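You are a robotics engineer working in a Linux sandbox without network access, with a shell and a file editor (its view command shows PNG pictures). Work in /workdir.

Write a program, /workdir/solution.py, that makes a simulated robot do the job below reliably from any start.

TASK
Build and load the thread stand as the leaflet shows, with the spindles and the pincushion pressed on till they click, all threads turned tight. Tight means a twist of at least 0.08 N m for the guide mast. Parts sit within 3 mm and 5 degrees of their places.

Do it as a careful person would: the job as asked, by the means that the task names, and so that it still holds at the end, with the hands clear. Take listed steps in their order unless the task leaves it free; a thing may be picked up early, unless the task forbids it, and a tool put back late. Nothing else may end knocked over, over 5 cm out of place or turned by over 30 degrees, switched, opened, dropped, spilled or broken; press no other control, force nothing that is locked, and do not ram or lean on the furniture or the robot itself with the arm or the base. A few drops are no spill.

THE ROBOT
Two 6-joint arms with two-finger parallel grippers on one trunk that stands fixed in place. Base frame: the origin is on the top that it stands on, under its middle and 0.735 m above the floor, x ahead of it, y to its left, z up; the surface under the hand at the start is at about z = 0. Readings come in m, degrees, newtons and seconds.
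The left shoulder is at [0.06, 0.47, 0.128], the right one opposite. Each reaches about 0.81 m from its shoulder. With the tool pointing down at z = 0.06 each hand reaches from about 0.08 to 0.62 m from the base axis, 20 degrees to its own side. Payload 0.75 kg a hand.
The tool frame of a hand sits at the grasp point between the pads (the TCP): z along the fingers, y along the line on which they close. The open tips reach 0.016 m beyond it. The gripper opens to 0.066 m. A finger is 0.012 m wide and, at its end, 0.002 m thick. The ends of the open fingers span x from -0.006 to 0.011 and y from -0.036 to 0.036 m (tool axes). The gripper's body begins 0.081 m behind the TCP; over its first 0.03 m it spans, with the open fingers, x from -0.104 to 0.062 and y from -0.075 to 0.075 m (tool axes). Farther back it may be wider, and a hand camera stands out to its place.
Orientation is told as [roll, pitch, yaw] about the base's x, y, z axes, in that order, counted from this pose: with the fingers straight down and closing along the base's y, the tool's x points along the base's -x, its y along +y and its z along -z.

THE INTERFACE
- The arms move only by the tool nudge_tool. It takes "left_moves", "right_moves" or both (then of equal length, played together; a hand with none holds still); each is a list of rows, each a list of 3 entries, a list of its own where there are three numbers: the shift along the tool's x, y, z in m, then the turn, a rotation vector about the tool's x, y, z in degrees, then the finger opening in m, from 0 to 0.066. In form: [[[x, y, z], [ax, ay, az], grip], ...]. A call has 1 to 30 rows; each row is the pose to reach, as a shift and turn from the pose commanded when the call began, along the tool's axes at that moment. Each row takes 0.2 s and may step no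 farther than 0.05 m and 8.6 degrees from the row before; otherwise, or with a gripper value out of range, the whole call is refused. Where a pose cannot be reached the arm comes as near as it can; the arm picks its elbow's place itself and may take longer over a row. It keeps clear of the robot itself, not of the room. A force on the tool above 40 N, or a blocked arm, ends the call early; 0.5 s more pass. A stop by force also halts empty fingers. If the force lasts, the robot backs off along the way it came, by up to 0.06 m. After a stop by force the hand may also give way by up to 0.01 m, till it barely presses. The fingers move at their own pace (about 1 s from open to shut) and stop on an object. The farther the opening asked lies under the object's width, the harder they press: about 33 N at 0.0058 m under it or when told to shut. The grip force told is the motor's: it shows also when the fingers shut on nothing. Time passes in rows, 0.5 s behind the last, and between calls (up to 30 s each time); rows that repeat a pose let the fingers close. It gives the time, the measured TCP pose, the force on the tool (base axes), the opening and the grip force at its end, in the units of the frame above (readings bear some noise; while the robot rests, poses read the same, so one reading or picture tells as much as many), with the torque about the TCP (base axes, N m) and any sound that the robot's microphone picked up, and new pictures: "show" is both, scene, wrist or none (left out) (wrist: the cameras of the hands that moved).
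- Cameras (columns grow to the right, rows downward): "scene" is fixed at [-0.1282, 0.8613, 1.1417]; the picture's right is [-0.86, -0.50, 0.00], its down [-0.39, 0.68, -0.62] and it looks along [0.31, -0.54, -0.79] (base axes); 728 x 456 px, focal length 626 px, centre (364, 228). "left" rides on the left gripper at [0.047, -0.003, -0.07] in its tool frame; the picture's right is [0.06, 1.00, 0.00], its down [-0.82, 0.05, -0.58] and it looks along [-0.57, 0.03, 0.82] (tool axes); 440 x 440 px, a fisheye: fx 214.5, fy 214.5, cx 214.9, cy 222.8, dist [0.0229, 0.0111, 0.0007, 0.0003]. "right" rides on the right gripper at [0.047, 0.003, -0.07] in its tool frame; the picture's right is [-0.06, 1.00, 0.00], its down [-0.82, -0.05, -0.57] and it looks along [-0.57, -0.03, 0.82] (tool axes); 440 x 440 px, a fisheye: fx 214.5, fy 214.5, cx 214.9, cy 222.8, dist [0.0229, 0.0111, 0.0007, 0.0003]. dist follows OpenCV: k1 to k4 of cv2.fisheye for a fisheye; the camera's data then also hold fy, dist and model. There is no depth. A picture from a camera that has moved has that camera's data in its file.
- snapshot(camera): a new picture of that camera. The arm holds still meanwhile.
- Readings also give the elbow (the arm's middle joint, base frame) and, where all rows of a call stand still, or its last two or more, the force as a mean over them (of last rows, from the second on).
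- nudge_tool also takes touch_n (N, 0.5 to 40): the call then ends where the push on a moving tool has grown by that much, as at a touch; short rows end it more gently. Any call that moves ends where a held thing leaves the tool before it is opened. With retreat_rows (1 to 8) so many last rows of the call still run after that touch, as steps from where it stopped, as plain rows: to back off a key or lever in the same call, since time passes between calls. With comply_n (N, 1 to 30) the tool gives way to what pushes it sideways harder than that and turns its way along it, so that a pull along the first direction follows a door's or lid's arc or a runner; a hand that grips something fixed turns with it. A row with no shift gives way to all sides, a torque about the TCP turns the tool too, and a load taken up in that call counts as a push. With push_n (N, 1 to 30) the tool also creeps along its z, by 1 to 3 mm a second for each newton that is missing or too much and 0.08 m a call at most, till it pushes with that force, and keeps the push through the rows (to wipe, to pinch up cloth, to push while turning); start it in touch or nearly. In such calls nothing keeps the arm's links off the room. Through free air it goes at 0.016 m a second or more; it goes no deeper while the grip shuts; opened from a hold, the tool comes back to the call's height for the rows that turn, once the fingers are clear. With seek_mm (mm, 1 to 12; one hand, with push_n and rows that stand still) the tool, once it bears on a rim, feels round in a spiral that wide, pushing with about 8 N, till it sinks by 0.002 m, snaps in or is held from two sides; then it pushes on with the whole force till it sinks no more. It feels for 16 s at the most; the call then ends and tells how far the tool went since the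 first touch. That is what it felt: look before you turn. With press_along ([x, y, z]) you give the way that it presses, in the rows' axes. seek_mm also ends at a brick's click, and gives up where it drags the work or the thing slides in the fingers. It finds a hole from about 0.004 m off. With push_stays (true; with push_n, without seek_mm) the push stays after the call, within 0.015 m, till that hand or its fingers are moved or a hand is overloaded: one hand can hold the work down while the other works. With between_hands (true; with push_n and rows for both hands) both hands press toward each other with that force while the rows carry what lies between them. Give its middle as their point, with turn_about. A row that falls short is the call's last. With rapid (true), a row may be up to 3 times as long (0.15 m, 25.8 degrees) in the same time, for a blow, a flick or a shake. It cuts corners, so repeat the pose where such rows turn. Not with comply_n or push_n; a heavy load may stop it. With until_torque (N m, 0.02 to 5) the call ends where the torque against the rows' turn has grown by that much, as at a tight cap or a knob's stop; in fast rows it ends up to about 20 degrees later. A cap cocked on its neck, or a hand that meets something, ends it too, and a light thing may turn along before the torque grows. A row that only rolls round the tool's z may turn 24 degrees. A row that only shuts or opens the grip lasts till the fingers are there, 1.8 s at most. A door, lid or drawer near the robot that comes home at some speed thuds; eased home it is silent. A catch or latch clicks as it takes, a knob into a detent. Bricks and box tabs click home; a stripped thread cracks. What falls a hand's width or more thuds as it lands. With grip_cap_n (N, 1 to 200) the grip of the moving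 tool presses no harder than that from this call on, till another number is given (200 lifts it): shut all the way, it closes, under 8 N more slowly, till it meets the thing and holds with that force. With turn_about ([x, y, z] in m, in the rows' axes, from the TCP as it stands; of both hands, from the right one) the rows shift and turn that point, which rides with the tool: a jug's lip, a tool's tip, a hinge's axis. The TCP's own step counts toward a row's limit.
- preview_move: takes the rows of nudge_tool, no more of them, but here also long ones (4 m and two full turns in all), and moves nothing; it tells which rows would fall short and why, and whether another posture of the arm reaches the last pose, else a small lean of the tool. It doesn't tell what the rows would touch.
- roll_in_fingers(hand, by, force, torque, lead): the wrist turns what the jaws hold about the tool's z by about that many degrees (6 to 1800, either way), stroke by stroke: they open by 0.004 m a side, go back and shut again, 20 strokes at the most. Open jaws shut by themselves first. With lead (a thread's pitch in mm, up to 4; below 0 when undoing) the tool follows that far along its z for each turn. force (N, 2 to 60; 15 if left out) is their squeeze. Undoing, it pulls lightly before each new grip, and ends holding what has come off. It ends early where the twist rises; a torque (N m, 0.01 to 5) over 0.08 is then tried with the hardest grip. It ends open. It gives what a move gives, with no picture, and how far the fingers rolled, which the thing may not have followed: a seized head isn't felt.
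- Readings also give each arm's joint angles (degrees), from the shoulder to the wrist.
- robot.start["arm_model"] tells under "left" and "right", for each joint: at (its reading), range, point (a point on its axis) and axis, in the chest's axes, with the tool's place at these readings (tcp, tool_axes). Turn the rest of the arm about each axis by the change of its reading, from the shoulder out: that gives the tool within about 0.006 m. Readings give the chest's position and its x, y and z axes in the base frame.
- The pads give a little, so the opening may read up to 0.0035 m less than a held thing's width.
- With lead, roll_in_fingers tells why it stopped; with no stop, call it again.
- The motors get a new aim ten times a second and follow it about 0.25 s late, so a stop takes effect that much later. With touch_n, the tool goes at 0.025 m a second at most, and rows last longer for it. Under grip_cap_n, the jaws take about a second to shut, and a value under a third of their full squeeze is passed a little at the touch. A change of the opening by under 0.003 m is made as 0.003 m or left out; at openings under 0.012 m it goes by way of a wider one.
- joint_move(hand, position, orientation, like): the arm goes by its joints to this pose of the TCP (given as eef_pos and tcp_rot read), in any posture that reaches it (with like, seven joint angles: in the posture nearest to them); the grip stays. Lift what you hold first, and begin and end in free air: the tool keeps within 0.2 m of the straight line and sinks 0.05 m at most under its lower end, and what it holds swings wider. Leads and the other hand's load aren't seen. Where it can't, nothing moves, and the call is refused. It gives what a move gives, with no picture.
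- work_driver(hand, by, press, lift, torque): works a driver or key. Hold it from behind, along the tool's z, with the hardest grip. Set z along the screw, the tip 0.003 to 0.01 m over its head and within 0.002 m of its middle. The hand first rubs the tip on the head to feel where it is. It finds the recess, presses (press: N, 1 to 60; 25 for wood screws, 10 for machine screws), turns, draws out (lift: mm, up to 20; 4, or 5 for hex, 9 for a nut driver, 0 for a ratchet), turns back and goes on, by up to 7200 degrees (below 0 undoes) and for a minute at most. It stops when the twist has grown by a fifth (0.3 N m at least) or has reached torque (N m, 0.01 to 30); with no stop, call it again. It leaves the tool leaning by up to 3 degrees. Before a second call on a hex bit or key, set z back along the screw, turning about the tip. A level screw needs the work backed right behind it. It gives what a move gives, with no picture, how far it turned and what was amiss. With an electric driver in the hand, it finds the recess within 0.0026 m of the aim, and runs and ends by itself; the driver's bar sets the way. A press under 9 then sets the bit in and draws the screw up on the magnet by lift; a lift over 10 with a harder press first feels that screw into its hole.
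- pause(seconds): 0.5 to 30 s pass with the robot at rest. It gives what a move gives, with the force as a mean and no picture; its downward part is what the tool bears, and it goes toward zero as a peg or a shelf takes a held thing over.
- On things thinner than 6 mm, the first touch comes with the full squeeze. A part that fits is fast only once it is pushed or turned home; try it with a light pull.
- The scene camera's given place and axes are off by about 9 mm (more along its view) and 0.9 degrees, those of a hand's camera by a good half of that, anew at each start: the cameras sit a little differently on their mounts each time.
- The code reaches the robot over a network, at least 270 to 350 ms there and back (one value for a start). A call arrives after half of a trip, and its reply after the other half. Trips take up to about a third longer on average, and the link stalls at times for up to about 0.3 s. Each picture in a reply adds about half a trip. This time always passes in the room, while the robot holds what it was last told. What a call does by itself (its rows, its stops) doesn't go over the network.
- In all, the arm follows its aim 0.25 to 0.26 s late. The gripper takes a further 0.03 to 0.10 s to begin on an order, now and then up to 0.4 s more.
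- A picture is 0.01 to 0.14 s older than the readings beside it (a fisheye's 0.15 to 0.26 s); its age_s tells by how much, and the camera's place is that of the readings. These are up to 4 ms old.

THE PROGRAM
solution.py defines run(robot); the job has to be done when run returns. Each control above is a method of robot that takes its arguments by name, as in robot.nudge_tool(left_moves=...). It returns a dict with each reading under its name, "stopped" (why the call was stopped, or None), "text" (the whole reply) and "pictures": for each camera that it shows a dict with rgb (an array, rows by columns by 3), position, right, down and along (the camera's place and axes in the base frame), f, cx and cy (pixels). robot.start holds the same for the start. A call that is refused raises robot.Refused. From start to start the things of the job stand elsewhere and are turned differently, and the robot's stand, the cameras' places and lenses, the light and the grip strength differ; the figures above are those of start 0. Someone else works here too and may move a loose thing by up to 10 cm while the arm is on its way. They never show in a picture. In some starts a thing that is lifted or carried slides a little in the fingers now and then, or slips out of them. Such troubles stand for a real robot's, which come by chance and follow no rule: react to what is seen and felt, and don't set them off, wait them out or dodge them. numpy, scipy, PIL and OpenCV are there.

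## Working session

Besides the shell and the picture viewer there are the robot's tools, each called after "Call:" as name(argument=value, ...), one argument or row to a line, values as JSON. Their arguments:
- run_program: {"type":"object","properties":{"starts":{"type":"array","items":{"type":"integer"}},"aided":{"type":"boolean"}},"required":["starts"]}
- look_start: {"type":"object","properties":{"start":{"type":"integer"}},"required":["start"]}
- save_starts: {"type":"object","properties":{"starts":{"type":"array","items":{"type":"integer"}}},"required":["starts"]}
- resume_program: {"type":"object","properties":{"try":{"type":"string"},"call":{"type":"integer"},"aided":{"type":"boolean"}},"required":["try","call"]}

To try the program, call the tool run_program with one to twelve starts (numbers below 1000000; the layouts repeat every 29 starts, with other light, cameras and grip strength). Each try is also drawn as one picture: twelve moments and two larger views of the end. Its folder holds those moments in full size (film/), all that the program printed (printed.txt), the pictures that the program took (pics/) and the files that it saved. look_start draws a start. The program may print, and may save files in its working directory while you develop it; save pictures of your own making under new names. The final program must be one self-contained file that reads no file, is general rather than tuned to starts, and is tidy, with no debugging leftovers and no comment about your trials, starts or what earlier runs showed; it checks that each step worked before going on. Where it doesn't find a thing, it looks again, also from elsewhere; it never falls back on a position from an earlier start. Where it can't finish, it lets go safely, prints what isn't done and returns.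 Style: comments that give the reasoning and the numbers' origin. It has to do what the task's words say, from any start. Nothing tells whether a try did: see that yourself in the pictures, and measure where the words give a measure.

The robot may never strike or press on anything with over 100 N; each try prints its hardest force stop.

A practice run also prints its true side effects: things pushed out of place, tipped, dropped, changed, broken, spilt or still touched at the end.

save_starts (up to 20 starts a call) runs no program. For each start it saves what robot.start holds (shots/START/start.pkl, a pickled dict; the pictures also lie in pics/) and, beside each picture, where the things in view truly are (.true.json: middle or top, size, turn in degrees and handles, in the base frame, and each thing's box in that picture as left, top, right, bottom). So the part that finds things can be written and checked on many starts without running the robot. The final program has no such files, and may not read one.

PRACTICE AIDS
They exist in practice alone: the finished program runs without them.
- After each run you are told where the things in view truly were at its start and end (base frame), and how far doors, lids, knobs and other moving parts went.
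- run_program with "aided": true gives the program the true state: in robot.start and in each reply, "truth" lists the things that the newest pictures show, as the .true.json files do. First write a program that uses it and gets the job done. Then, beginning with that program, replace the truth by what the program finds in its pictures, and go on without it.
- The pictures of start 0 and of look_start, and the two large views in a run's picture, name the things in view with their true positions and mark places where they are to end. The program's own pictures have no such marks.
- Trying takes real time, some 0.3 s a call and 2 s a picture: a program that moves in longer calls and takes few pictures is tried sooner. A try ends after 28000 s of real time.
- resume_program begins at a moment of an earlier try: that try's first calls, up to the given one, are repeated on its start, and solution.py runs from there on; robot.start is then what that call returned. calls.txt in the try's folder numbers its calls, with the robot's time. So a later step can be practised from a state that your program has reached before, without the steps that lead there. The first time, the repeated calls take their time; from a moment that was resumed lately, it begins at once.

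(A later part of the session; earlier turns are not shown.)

```bash
cd /workdir && ls && wc -l src/*.py dev.py xp.py
```

```text
V.pkl
__pycache__
cal.pkl
dev.py
geo.py
mont.py
pics
runs
shots
solution.py
src
start0
t1.py
t10.py
t11.py
t12.py
t13.py
t14.py
t15.py
t16.py
t17.py
t2.py
t3.py
t4.py
t5.py
t6.py
t7.py
t8.py
t9.py
tools_sum.py
v
vis.py
xp.py
  151 src/p1_geometry.py
  230 src/p2_edges.py
   52 src/p2b_shapes.py
  153 src/p3_calibration.py
  109 src/p4_motion.py
   71 dev.py
   63 xp.py
  829 total
```

```bash
cd /workdir && cat src/p1_geometry.py src/p2_edges.py src/p2b_shapes.py
```

```text
import itertools
from collections import namedtuple

import cv2
import numpy as np
from scipy.ndimage import gaussian_filter1d, maximum_filter1d
from scipy.spatial.transform import Rotation

cv2.setNumThreads(1)

# ----------------------------------------------------------------------------
# Rigid motions. A pose is a 4 x 4 matrix; lengths are in m, angles in radians.
# ----------------------------------------------------------------------------
MM = 1e-3
DEG = np.pi / 180
EX, EY, UP = np.eye(3)


class Trouble(Exception):
    """A step did not work; the text says what was seen or felt."""


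def unit(v):
    return np.asarray(v, float) / (np.linalg.norm(v, axis=-1, keepdims=True) + 1e-12)


def norm(v):
    return float(np.linalg.norm(v))


def wrap(angle):
    return (angle + np.pi) % (2 * np.pi) - np.pi


def turn(vector):
    """The rotation matrix of a rotation vector."""
    return cv2.Rodrigues(np.array(vector, float).reshape(3, 1))[0]


def turn_vector(rotation):
    return Rotation.from_matrix(rotation).as_rotvec()


def turn_onto(a, b):
    """The shortest rotation that takes direction a to direction b."""
    axis = np.cross(a, b)
    if norm(axis) < 1e-9:
        axis = 1e-12 * np.cross(a, EX if abs(a[0]) < 0.9 else EY)
    return turn(axis / norm(axis) * np.arctan2(norm(axis), np.dot(a, b)))


def angle_between(a, b):
    return float(np.arccos(np.clip(unit(a) @ unit(b), -1, 1)))


def pose(position=(0, 0, 0), rotation=np.eye(3)):
    matrix = np.eye(4)
    matrix[:3, :3], matrix[:3, 3] = rotation, position
    return matrix


def flat_pose(x, y, yaw, z=0.0):
    return pose((x, y, z), turn(yaw * UP))


def yaw_of(matrix):
    return float(np.arctan2(matrix[1, 0], matrix[0, 0]))


def inverse(matrix):
    return pose(-matrix[:3, :3].T @ matrix[:3, 3], matrix[:3, :3].T)


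def apply(matrix, points):
    return np.asarray(points) @ matrix[:3, :3].T + matrix[:3, 3]


def shifted(matrix, shift):
    return pose(shift) @ matrix


def from_twist(twist):
    return pose(twist[:3], turn(twist[3:]))


def to_twist(matrix):
    return np.r_[matrix[:3, 3], turn_vector(matrix[:3, :3])]


def between(a, b, step=0.02, step_angle=6 * DEG):
    """Poses along the straight way from a (left out) to b."""
    twist = to_twist(inverse(a) @ b)
    count = int(np.ceil(max(norm(twist[:3]) / step, norm(twist[3:]) / step_angle, 1e-6)))
    return [a @ from_twist(twist * (i + 1) / count) for i in range(count)]


TOOL_DOWN = np.diag([-1.0, 1.0, -1.0])  # the tool's axes at roll, pitch, yaw = 0


def tool_axes(yaw, lean=0.0):
    """Fingers down, the camera looking toward yaw; lean > 0 swings the tips that way."""
    return turn(yaw * UP) @ turn(-lean * EY) @ TOOL_DOWN


# ----------------------------------------------------------------------------
# The arm's kinematics; the link lengths are those of robot.start["arm_model"].
# ----------------------------------------------------------------------------
UPPER_ARM = np.array([0.06, 0.0, 0.30])  # shoulder to elbow, with the shoulder at 0
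FOREARM = 0.30
HAND_LENGTH = 0.20  # wrist to TCP
SHOULDER = {"left": np.array([0.06, 0.47, 0.128]), "right": np.array([0.06, -0.47, 0.128])}
SIDE = {"left": 1, "right": -1}


def about_y(angle):
    c, s = np.cos(angle), np.sin(angle)
    return np.array([[c, 0, s], [0, 1, 0], [-s, 0, c]])


def about_z(angle):
    c, s = np.cos(angle), np.sin(angle)
    return np.array([[c, -s, 0], [s, c, 0], [0, 0, 1]])


def forward(hand, q, stretch=(0.0, 0.0)):
    """The tool's pose at six joint angles; stretch lengthens the two long links."""
    sense = -SIDE[hand]
    axes = about_z(sense * q[0]) @ about_y(q[1])
    point = SHOULDER[hand] + axes @ (UPPER_ARM + stretch[0] * UP)
    axes = axes @ about_y(q[2])
    point = point + axes[:, 2] * (FOREARM + stretch[1])
    axes = axes @ about_z(sense * q[3]) @ about_y(q[4]) @ about_z(sense * q[5])
    return pose(point + HAND_LENGTH * axes[:, 2], axes)


def joints_for(hand, tool):
    """The elbow-up joint angles for a tool pose; a pose out of reach gives the stretched arm."""
    sense, upper = -SIDE[hand], norm(UPPER_ARM)
    bend = np.arctan2(UPPER_ARM[0], UPPER_ARM[2])
    wrist = tool[:3, 3] - HAND_LENGTH * tool[:3, 2] - SHOULDER[hand]
    span = np.clip(norm(wrist), 0.05, upper + FOREARM - 1e-6)
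    swing = np.arctan2(wrist[1], wrist[0])
    elbow = np.arccos((span**2 - upper**2 - FOREARM**2) / (2 * upper * FOREARM)) + bend
    shoulder = (np.arctan2(np.hypot(*wrist[:2]), wrist[2]) - bend
                - np.arccos((span**2 + upper**2 - FOREARM**2) / (2 * upper * span)))
    rest = (about_z(swing) @ about_y(shoulder + elbow)).T @ tool[:3, :3]
    return np.array([sense * swing, shoulder, elbow, sense * np.arctan2(rest[1, 2], rest[0, 2]),
                     np.arccos(np.clip(rest[2, 2], -1, 1)),
                     sense * np.arctan2(rest[2, 1], -rest[2, 0])])


# ----------------------------------------------------------------------------
# Pictures, and fitting the outlines of known shapes to their edges.
#
# An outline is an array with a row for each edge point, in the shape's frame:
# the point, the edge's direction, the outward direction, a weight for red, green
# and blue (the weighted colour rises outward), and 1 where it may also fall.
# ----------------------------------------------------------------------------
DARKER = (0.33, 0.33, 0.33, 0)
BRIGHTER = (-0.33, -0.33, -0.33, 0)
ANY_SHADE = (0.33, 0.33, 0.33, 1)
PROFILE_STEP = 0.5  # px between the samples across an edge
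EDGE_FLOOR = 0.02  # relative change per px that grain and soft shadows stay under
# Straight edges fit best with the lens's centre this many px off the given one.
CENTRE_OFFSET = np.array([-0.2, -0.9])


class View:
    """A hand camera's picture, with the readings that belong to it."""

    def __init__(self, hand, picture, width, nominal_mount):
        self.hand, self.width, self.rgb = hand, width, picture["rgb"]
        self.focal = np.array([picture["f"], picture["fy"]])
        self.centre = np.array([picture["cx"], picture["cy"]]) + CENTRE_OFFSET
        self.dist = np.array(picture["dist"])
        self.read = camera_of(picture) @ inverse(nominal_mount)
        self.joints = joints_for(hand, self.read)
        self.tool = self.camera = None  # true poses, set by the calibration
        self.free = np.ones(self.rgb.shape[:2], np.uint8)
        self.white = np.ones(3)

    def _radius_factor(self, angle):
        return 1 + angle**2 * np.polyval(self.dist[::-1], angle**2)

    def project(self, points):
        """Pixels of points in the camera's frame (OpenCV's fisheye model)."""
        points = np.asarray(points, float)
        aside = np.hypot(points[..., 0], points[..., 1]) + 1e-12
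        angle = np.arctan2(aside, points[..., 2])
        scale = angle * self._radius_factor(angle) / aside
        return points[..., :2] * scale[..., None] * self.focal + self.centre

    def pixels(self, points):
        return self.project(apply(inverse(self.camera), points))

    def ray(self, pixel):
        flat = (np.asarray(pixel, float) - self.centre) / self.focal
        angle = radius = norm(flat) + 1e-9
        for _ in range(8):
            angle = radius / self._radius_factor(angle)
        return self.camera[:3, :3] @ np.r_[flat / radius * np.sin(angle), np.cos(angle)]

    def at_height(self, pixel, z):
        ray = self.ray(pixel)
        return self.camera[:3, 3] + ray * (z - self.camera[2, 3]) / min(ray[2], -1e-3)

    def shows(self, pixels):
        """Which pixels lie in the picture and are not covered."""
        index = np.round(pixels).astype(int)
        limit = np.array(self.free.shape[::-1]) - 3
        inside = ((index >= 3) & (index < limit)).all(-1)
        index = np.clip(index, 0, limit)
        return inside & (self.free[index[..., 1], index[..., 0]] > 0)

    def colours(self, pixels):
        grid = np.atleast_2d(pixels).astype(np.float32)
        grid = grid if grid.ndim == 3 else grid[None]
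        found = cv2.remap(self.rgb.astype(np.float32), grid[..., 0], grid[..., 1],
                          cv2.INTER_LINEAR, borderMode=cv2.BORDER_REPLICATE)
        return found.reshape(np.shape(pixels)[:-1] + (3,))

    def uncover(self):
        """Everything inside the fisheye's image circle (67 degrees) counts as seen."""
        self.free[:] = 0
        cv2.circle(self.free, tuple(np.int32(self.centre)), int(1.17 * self.focal[0]), 1, -1)

    def cover_fingers(self):
        for side in (1, -1):
            corners = FINGER_SHADOW * [1, side, 1] + [0, side * self.width / 2, 0]
            rim = np.vstack([np.linspace(a, b, 10) for a, b in zip(corners, np.roll(corners, -1, 0))])
            cv2.fillPoly(self.free, [np.int32(np.round(self.pixels(apply(self.tool, rim))))], 0)

    def cover(self, points):
        """Leave out the part of the picture that the hull of these points takes up."""
        local = apply(inverse(self.camera), points)
        local = local[local[:, 2] > 0]
        if len(local) > 2:
            cv2.fillConvexPoly(self.free, cv2.convexHull(np.int32(np.round(self.project(local)))), 0)


def camera_of(picture):
    u, _, v = np.linalg.svd(np.c_[picture["right"], picture["down"], picture["along"]])
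    return pose(picture["position"], u @ v)


def line_edge(a, b, outward, look, count):
    a, b = np.array(a, float), np.array(b, float)
    points = a + (b - a) * ((np.arange(count) + 0.5) / count)[:, None]
    return np.hstack([points, np.tile(np.r_[unit(b - a), outward, look], (count, 1))])


def ring_edge(centre, radius, look, count):
    angle = np.arange(count) * 2 * np.pi / count
    outward = np.c_[np.cos(angle), np.sin(angle), 0 * angle]
    return np.hstack([centre + radius * outward, np.cross(UP, outward), outward,
                      np.tile(look, (count, 1))])


def slab_edges(eye, half, bottom, top, side_look, top_look, spacing):
    """A slab's silhouette: the lower edge of a side that faces the eye, else the upper one."""
    edges = []
    for axis, sign in itertools.product((0, 1), (1, -1)):
        outward, along = sign * np.eye(3)[axis], half[1 - axis] * np.eye(3)[1 - axis]
        facing = sign * eye[axis] > half[axis]
        middle = half[axis] * outward + UP * (bottom if facing else top)
        edges.append(line_edge(middle - along, middle + along, outward, side_look if facing else top_look,
                               max(3, int(2 * half[1 - axis] / spacing))))
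    return np.vstack(edges)


def edge_profiles(view, in_camera, outline, reach):
    """For the outline's visible points: how strongly the picture shows such an edge at each
    offset up to reach px, and how that offset changes with a twist of the shape."""
    edges = outline(inverse(in_camera)[:3, 3])
    edges = edges[view.shows(view.project(apply(in_camera, edges[:, :3])))]
    if not len(edges):
        return np.zeros((0, int(2 * reach / PROFILE_STEP) + 1)), np.zeros((0, 6))
    points, tiny = edges[:, :3], 1e-5
    pixel = view.project(apply(in_camera, points))
    slope = np.stack([view.project(apply(in_camera, points + tiny * e)) - pixel
                      for e in np.eye(3)], -1) / tiny
    along = unit(np.einsum("nij,nj->ni", slope, edges[:, 3:6]))
    normal = along[:, ::-1] * [1, -1]
    normal *= np.sign(np.einsum("ni,nij,nj->n", normal, slope, edges[:, 6:9]))[:, None]
    by_shift = np.einsum("ni,nij->nj", normal, slope)
    margin = 4
    offsets = np.arange(-reach - margin, reach + margin + 0.01, PROFILE_STEP)
    grid = pixel[:, None] + offsets[:, None] * normal[:, None]
    samples = view.colours(np.vstack([grid + k * along[:, None] for k in (-1.2, 0, 1.2)]))
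    samples = samples.reshape(3, len(points), -1, 3).mean(0)
    # Dividing by the local level makes an edge in shadow count as much as one in the light.
    change = (gaussian_filter1d(samples, 1.4, axis=1, order=1) / PROFILE_STEP
              / (gaussian_filter1d(samples, 8, axis=1) + 12))
    strength = np.einsum("nsc,nc->ns", change, edges[:, 9:12])
    strength = np.where(edges[:, 12:13] > 0, abs(strength), strength) * view.shows(grid)
    cut = int(margin / PROFILE_STEP)
    return strength[:, cut:-cut], np.hstack([by_shift, np.cross(points, by_shift)])


def nearest_edges(strength, reach):
    """The offset and strength of each profile's best peak, nearer ones preferred."""
    offsets = np.arange(-reach, reach + 0.01, PROFILE_STEP)
    peak = (strength[:, 1:-1] > strength[:, :-2]) & (strength[:, 1:-1] >= strength[:, 2:])
    merit = peak * np.maximum(strength[:, 1:-1], 0) * np.exp(-(offsets[1:-1] / reach) ** 2)
    rows, best = np.arange(len(strength)), merit.argmax(1) + 1
    a, b, c = (strength[rows, best + k] for k in (-1, 0, 1))
    found = merit.max(1) > 0
    fine = np.where(found, (a - c) / np.minimum(2 * (a - 2 * b + c), -1e-9), 0)
    return offsets[best] + PROFILE_STEP * fine, b * found


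Fit = namedtuple("Fit", "z weight found seen")


def fit_outlines(pairs, place, size, search=True):
    """Find the unknowns z (a priori standard normal) for which the outlines lie on the edges.

    pairs are (view, outline); place(z) gives each shape's pose in its view's camera frame.
    Gives z, its inverse covariance, and for each pair how many points were found and seen.
    """
    def linearise(z):
        poses, tiny = place(z), 1e-3
        back = [inverse(p) for p in poses]
        steps = np.array([[b @ p for b, p in zip(back, place(z + tiny * e))] for e in np.eye(size)])
        twists = np.concatenate([steps[..., :3, 3], steps[..., [2, 0, 1], [1, 2, 0]]], -1)
        return twists.transpose(1, 2, 0) / tiny

    def measure(z, reach):
        parts = [edge_profiles(view, p, outline, reach) for (view, outline), p in zip(pairs, place(z))]
        owner = np.concatenate([np.full(len(s), i) for i, (s, _) in enumerate(parts)]).astype(int)
        return (np.vstack([s for s, _ in parts]),
                np.vstack([j @ t for (_, j), t in zip(parts, twists)]), owner)

    z = np.zeros(size)
    twists = linearise(z)
    for spread in (1.0, 0.3) if search else ():
        _, jacobian, _ = measure(z, 1)
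        if len(jacobian) < 6:
            break
        doubt = spread * np.percentile(np.linalg.norm(jacobian, axis=1), 80)
        if doubt < 1.2:
            break
        reach = int(np.clip(2.5 * doubt, 4, 45))
        strength, jacobian, _ = measure(z, reach)
        z = z + search_edges(strength, jacobian, reach, z, spread)
        twists = linearise(z) if spread == 1.0 else twists
    for reach in (4, 3, 2):
        strength, jacobian, owner = measure(z, reach)
        offset, height = nearest_edges(strength, reach)
        trust, step = np.clip(height / EDGE_FLOOR - 1, 0, 2) / 2, np.zeros(size)
        for scale in (0.6 * reach, 0.4 * reach, 0.8):
            # Neighbouring points err alike, so each counts as if it were 0.7 px uncertain.
            weight = trust / (1 + ((offset - jacobian @ step) / scale) ** 2) ** 2 / 0.7**2
            normal = jacobian.T @ (jacobian * weight[:, None]) + np.eye(size)
            step = np.linalg.solve(normal, jacobian.T @ (weight * offset) - z)
        z = z + step
    good = (trust > 0) & (abs(offset - jacobian @ step) < 1.0)
    return Fit(z, normal, np.bincount(owner, good, len(pairs)), np.bincount(owner, None, len(pairs)))


def search_edges(strength, jacobian, reach, z, spread):
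    """The step of z that puts the most points on an edge, by ever narrower random trials."""
    rng = np.random.default_rng(0)
    _, gain, ways = np.linalg.svd(jacobian, full_matrices=False)
    ways = ways[: max(1, int((gain > 0.5 * np.sqrt(len(jacobian))).sum()))]
    moves, rows = jacobian @ ways.T, np.arange(len(jacobian))
    merit = np.tanh(np.maximum(strength, 0) / (3 * EDGE_FLOOR))
    mean, factor = np.zeros(len(ways)), spread * np.eye(len(ways))
    for _ in range(7):
        blur = max(1.0, 0.3 * np.median(np.linalg.norm(moves @ factor, axis=1)) / PROFILE_STEP)
        soft = gaussian_filter1d(maximum_filter1d(merit, int(blur) | 1, axis=1), 0.6 * blur, axis=1)
        soft[:, [0, -1]] = 0
        trials = mean + rng.standard_normal((800, len(ways))) @ factor.T
        index = np.clip(((trials @ moves.T + reach) / PROFILE_STEP + 0.5).astype(int), 0, soft.shape[1] - 1)
        score = 60 * soft[rows, index].mean(1) - 0.5 * ((trials @ ways + z) ** 2).sum(1)
        best = trials[np.argsort(-score)[:30]]
        mean = best.mean(0)
        factor = np.linalg.cholesky(1.4 * np.atleast_2d(np.cov(best.T)) + 1e-8 * np.eye(len(ways)))
    return mean @ ways


class Round:
    """A turned shape: (radius, height) corners in mm from the foot up, and how its
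    silhouette looks. rings are further circles in it: (radius, height, look)."""

    def __init__(self, profile, look, rings=(), spacing=2.5):
        corners = MM * np.array([(0, profile[0][1]), *profile, (0, profile[-1][1])], float)
        self.radii, self.heights = corners.T
        self.look, self.spacing = look, spacing * MM
        rise = unit(np.diff(corners, axis=0))
        self.normals = np.c_[rise[:, 1], -rise[:, 0]]  # of each face: outward and upward parts
        # Each convex corner is a circle, of which a stretch can be part of the silhouette.
        circles = [(self._circle(*corners[i + 1], look), self.normals[i], self.normals[i + 1])
                   for i in range(len(rise) - 1)
                   if rise[i, 0] * rise[i + 1, 1] - rise[i, 1] * rise[i + 1, 0] > 1e-3]
        self.circles = np.vstack([points for points, _, _ in circles])
        self.faces = [np.vstack([c[0][:, 6:9] * c[k][0] + UP * c[k][1] for c in circles]) for k in (1, 2)]
        self.rings = np.vstack([np.zeros((0, 13))] + [self._circle(MM * r, MM * z, ring_look)
                                                      for r, z, ring_look in rings])

    def _circle(self, radius, height, look):
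        return ring_edge(height * UP, radius, look, max(12, int(2 * np.pi * radius / self.spacing)))

    def radius_at(self, height):
        return np.interp(height, self.heights + 1e-9 * np.arange(len(self.heights)), self.radii, 0, 0)

    def _hidden(self, points, eye, beyond):
        """Whether the shape lies before these points, or with beyond, anywhere on their rays."""
        steps = 3 * self.radii.max() * np.linspace(-1 if beyond else 0.02, 1, 41) ** 3
        probes = points[:, None] + steps[:, None] * unit(eye - points)[:, None]
        return (np.hypot(probes[..., 0], probes[..., 1]) < self.radius_at(probes[..., 2]) - 0.3 * MM).any(1)

    def outline(self, eye):
        rim = self.circles.copy()
        facing = [((eye - rim[:, :3]) * normals).sum(1) for normals in self.faces]
        rim[:, 6:9] = unit(self.faces[0] * abs(facing[1])[:, None] + self.faces[1] * abs(facing[0])[:, None])
        edges = [rim[facing[0] * facing[1] < 0]]
        bearing, distance = np.arctan2(eye[1], eye[0]), np.hypot(eye[0], eye[1]) + 1e-9
        for i, (outward, upward) in enumerate(self.normals):
            radii, heights = self.radii[i:i + 2], self.heights[i:i + 2]
            count = int(round(np.hypot(np.ptp(radii), np.ptp(heights)) / self.spacing))
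            if outward < 0.05 or not count:
                continue
            cosine = (radii[0] - upward / outward * (eye[2] - heights[0])) / distance
            for side in (1, -1) if abs(cosine) < 1 else ():
                radial = about_z(bearing + side * np.arccos(cosine))[:, 0]
                ends = radii[:, None] * radial + heights[:, None] * UP
                edges.append(line_edge(*ends, outward * radial + upward * UP, self.look, min(count, 24)))
        edges = np.vstack(edges)
        edges = edges[~self._hidden(edges[:, :3], eye, True)]
        return np.vstack([edges, self.rings[~self._hidden(self.rings[:, :3], eye, False)]])
```

```bash
cd /workdir && cat src/p3_calibration.py src/p4_motion.py
```

```text
# ----------------------------------------------------------------------------
# Calibration: one Kalman filter for both arms' errors, the cameras' mounts, the
# mat and the stand's base plate. Every picture that shows them improves it.
# ----------------------------------------------------------------------------
# The mat and the plate, measured in rectified pictures. The plate's x runs along it
# toward the pincushion's peg, its y from the bobbin pins toward the masts' studs.
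MAT_HALF = np.array([0.429, 0.169])
MAT_TOP = 0.009
PLATE_HALF = np.array([0.130, 0.065])
PLATE_TOP = 0.014
HOLES = [np.array([x, 0.0, PLATE_TOP]) for x in (-0.068, 0.0, 0.068)]
HOLE_RADIUS = 0.004
PINS = [np.array([x, -0.0465, PLATE_TOP]) for x in (-0.068, 0.0, 0.068)]
STUDS = [np.array([x, 0.047, PLATE_TOP]) for x in (-0.110, 0.110)]
PEG = np.array([0.110, -0.043, PLATE_TOP])
STUD_SHAPE = Round([(2.8, 0), (2.8, 8), (2, 9)], (-1.5, 0.6, 0.6, 0), spacing=2)
PEG_SHAPE = Round([(4, 0), (4, 9)], (-0.8, 0.2, 0.5, 0), spacing=2)

# A finger's edges as its camera sees them (tool frame, y from the pad's face), triangulated
# from pictures at several openings; and a loose rim round all that the finger covers.
FINGER_EDGES = [((8.27, 2.27, 15), (15.27, 18.0, -20), (0, 1, 1), 14),
                ((8, 0.12, 15.84), (0, 0.12, 15.84), (0, -1, 0), 5),
                ((-2.1, 0.25, 14), (-21.6, 5.58, -40), (0, -1, 0), 16)]
FINGER_SHADOW = MM * np.array([[9.5, -1, 17], [-3, -1, 17], [-37, 8.5, -80], [-37, 120, -80],
                               [30, 120, -50], [26, 40, -38], [17, 19, -19], [9.5, 3, 17]])


def finger_outline(width):
    edges = [line_edge((MM * np.array(a) + width / 2 * EY) * [1, side, 1],
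                       (MM * np.array(b) + width / 2 * EY) * [1, side, 1],
                       np.array(outward) * [1, side, 1], DARKER, count)
             for a, b, outward, count in FINGER_EDGES for side in (1, -1)]
    return lambda eye: np.vstack(edges)


def mat_outline(eye):
    return slab_edges(eye, MAT_HALF, -MAT_TOP, 0, DARKER, DARKER, 0.015)


def plate_outline(eye):
    # The plate is told by its blue-green tint, which the shadow beside it lacks.
    edges = [slab_edges(eye, PLATE_HALF, 0, PLATE_TOP, (1.6, -0.65, -0.65, 0), (2, -1, -1, 0), 0.006)]
    edges += [ring_edge(hole, HOLE_RADIUS, DARKER, 10) for hole in HOLES]
    for place, shape in ((STUDS[0], STUD_SHAPE), (STUDS[1], STUD_SHAPE), (PEG, PEG_SHAPE)):
        edges.append(shape.outline(eye - place) + np.r_[place, np.zeros(10)])
    return np.vstack(edges)


class Calibration:
    # For each arm: six joint offsets, the shoulder's place, two link lengths, the camera's
    # mount. The spreads follow the task's figures (2 to 6 degrees at the tool; a camera some
    # 5 mm and 0.5 degrees off, more along its view).
    ARM_SPREAD = np.r_[DEG * np.array([1.3, 0.8, 0.8, 2.5, 2.0, 2.5]), [1.2 * MM] * 5,
                       MM * np.array([4, 4, 9]), [0.35 * DEG] * 3]
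    ARM = {"left": slice(0, 17), "right": slice(17, 34)}
    FLAT = {"mat": slice(34, 37), "plate": slice(37, 40)}  # x, y, yaw
    # What no model explains of one reading: the encoders' steps and the gears' play.
    JITTER = np.r_[[0.5 * MM] * 3, [0.12 * DEG] * 3]

    def __init__(self, start):
        self.state = np.zeros(40)
        self.covariance = np.diag(np.r_[self.ARM_SPREAD, self.ARM_SPREAD, [1e-6] * 6] ** 2)
        self.mount = {hand: inverse(tool_reading(start, hand)) @ camera_of(start["pictures"][hand])
                      for hand in SIDE}
        self.known = set()

    def tool(self, hand, joints, state=None):
        """Where the tool truly is when the joints read so."""
        errors = (self.state if state is None else state)[self.ARM[hand]]
        return shifted(forward(hand, joints + errors[:6], errors[9:11]), errors[6:9])

    def joints(self, hand, tool):
        """What the joints read when the tool truly is there."""
        errors = self.state[self.ARM[hand]]
        aim = shifted(tool, -errors[6:9])
        joints = joints_for(hand, aim)
        stretch = forward(hand, joints, errors[9:11])[:3, 3] - forward(hand, joints)[:3, 3]
        return joints_for(hand, shifted(aim, -stretch)) - errors[:6]

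    def camera_in_tool(self, hand, state=None):
        errors = (self.state if state is None else state)[self.ARM[hand]]
        return self.mount[hand] @ from_twist(errors[11:])

    def frame(self, name, state=None):
        return flat_pose(*(self.state if state is None else state)[self.FLAT[name]], MAT_TOP)

    def locate(self, view):
        """Give a view the poses that the readings and the calibration so far tell."""
        view.tool = self.tool(view.hand, view.joints)
        view.camera = view.tool @ self.camera_in_tool(view.hand)
        view.uncover()
        view.cover_fingers()

    def doubt(self, name, shift, angle, guess=None):
        """Admit that the mat or the plate may have moved so far, or start from a new guess."""
        part = self.FLAT[name]
        if guess is not None:
            self.state[part] = guess
            self.covariance[part, :] = self.covariance[:, part] = 0
            self.known.add(name)
        self.covariance[part, part] += np.diag([shift, shift, angle]) ** 2

    def _absorb(self, fit, factor):
        size = len(self.state)
        self.state = self.state + factor @ fit.z[:size]
        self.covariance = factor @ np.linalg.inv(fit.weight)[:size, :size] @ factor.T

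    def learn_mount(self, views):
        """Place a camera on its hand by where it sees the fingers."""
        factor = np.linalg.cholesky(self.covariance)
        for view in views:
            view.uncover()
        fit = fit_outlines(
            [(view, finger_outline(view.width)) for view in views],
            lambda z: [inverse(self.camera_in_tool(views[0].hand, self.state + factor @ z))] * len(views),
            len(self.state))
        good = fit.found.sum() > 0.75 * fit.seen.sum()
        if good:
            self._absorb(fit, factor)
        for view in views:
            self.locate(view)
        return good

    def learn(self, view, names=("mat", "plate")):
        """Refine the filter and the view's pose by the mat and the plate in it.
        Gives, by name, how many of their edge points were found and how many were in view."""
        names = [name for name in names if name in self.known]
        factor, size = np.linalg.cholesky(self.covariance), len(self.state)

        def tool_at(z):
            tool = self.tool(view.hand, view.joints, self.state + factor @ z[:size])
            return tool @ from_twist(self.JITTER * z[size:])

        def place(z):
            state = self.state + factor @ z[:size]
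            world = inverse(tool_at(z) @ self.camera_in_tool(view.hand, state))
            return [world @ self.frame(name, state) for name in names]

        outlines = {"mat": mat_outline, "plate": plate_outline}
        fit = fit_outlines([(view, outlines[name]) for name in names], place, size + 6)
        if fit.found.sum() > max(20, 0.45 * fit.seen.sum()) and norm(fit.z) < 7:
            view.tool = tool_at(fit.z)
            self._absorb(fit, factor)
            view.camera = view.tool @ self.camera_in_tool(view.hand)
            return dict(zip(names, zip(fit.found, fit.seen)))
        return {name: (0, seen) for name, seen in zip(names, fit.seen)}


def tool_reading(reply, hand):
    rotation = Rotation.from_euler("xyz", reply[hand + "_tcp_rot"], degrees=True).as_matrix()
    return pose(reply[hand + "_eef_pos"], rotation @ TOOL_DOWN)


# ----------------------------------------------------------------------------
# Moving the arms. All poses here are true poses; the calibration turns them
# into joint readings, and a model of the soft servos turns those into commands.
# ----------------------------------------------------------------------------
OPEN = 0.066
# A joint comes to rest DROOP off its command, and up to PLAY short of that in the
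# way that it last moved (friction against a soft servo); measured joint by joint.
DROOP = DEG * np.array([0.0, 0.5, -0.55, 0.0, 1.15, -0.2])
PLAY = DEG * np.array([0.12, 0.85, 0.4, 0.2, 0.3, 0.22])
MAX_ROWS = 30
# A row may step 0.05 m and 8.6 degrees; taking up the play needs the rest.
ROW_SHIFT, ROW_TURN = 0.028, 4.8 * DEG


class Arm:
    def __init__(self, rig, hand):
        self.rig, self.hand = rig, hand
        self.slack = np.zeros(6)  # how much of the play each command has taken up
        self.grip = OPEN
        self.load = None

    @property
    def joints(self):
        return joints_for(self.hand, tool_reading(self.rig.reply, self.hand))

    @property
    def tool(self):
        return self.rig.calibration.tool(self.hand, self.joints)

    @property
    def width(self):
        return self.rig.reply[self.hand + "_width"]

    @property
    def force(self):
        return np.array(self.rig.reply[self.hand + "_ft_force"])

    def command(self, joints, slack):
        return forward(self.hand, joints - DROOP + slack)

    def rows(self, path):
        """A row for each pose, with the friction's play taken up."""
        joints, rows = self.joints, []
        origin = inverse(self.command(joints, self.slack))
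        for tool in path:
            aim = self.rig.calibration.joints(self.hand, tool)
            # The play is taken up faster than the joint moves, but not at once: a joint
            # that has to move by less than its encoder's step is left alone.
            change, joints = wrap(aim - joints), aim
            change = np.sign(change) * np.maximum(abs(change) - 0.02 * DEG, 0)
            self.slack = np.clip(self.slack + 6 * change, -PLAY, PLAY)
            twist = to_twist(origin @ self.command(joints, self.slack))
            rows.append([list(twist[:3]), list(twist[3:] / DEG), self.grip])
        return rows

    def nudge(self, rows, **options):
        return self.rig.call("nudge_tool", **{self.hand + "_moves": rows}, **options)

    def follow(self, path, **options):
        return self.rig.follow({self.hand: path}, **options)

    def line(self, goal, step=0.02, **options):
        """Move straight to a pose, step m a row, and ease in over the last rows."""
        path = between(self.tool, goal, min(step, ROW_SHIFT), ROW_TURN)
        before = path[-2] if len(path) > 1 else self.tool
        return self.follow(path[:-1] + between(before, goal, step / 2.5, ROW_TURN / 2.5), **options)

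    def miss(self, goal, point=(0, 0, 0)):
        """From where a point of the tool is to where it would be at the goal."""
        return apply(goal, point) - apply(self.tool, point)

    def hold_still(self, rows=1, **options):
        return self.nudge([[[0, 0, 0], [0, 0, 0], self.grip]] * rows, **options)

    def set_grip(self, opening, **options):
        self.grip = float(np.clip(opening, 0, OPEN))
        return self.hold_still(**options)


class Rig:
    """The robot, its calibration and its latest readings."""

    def __init__(self, robot):
        self.robot, self.reply = robot, dict(robot.start)
        self.calibration = Calibration(robot.start)
        self.arms = {hand: Arm(self, hand) for hand in SIDE}

    def call(self, name, **arguments):
        reply = getattr(self.robot, name)(**arguments)
        self.reply.update(reply)
        return reply

    def follow(self, paths, **options):
        """Move one hand or both along poses; gives the reason if the robot stopped on the way."""
        for first in range(0, min(map(len, paths.values())), MAX_ROWS):
            moves = {hand + "_moves": self.arms[hand].rows(path[first:first + MAX_ROWS])
                     for hand, path in paths.items()}
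            stopped = self.call("nudge_tool", **moves, **options)["stopped"]
            if stopped:
                return stopped
        return None

    def look(self, hand):
        picture = self.robot.snapshot(camera=hand)["pictures"][hand]
        view = View(hand, picture, self.arms[hand].width, self.calibration.mount[hand])
        self.calibration.locate(view)
        return view
```

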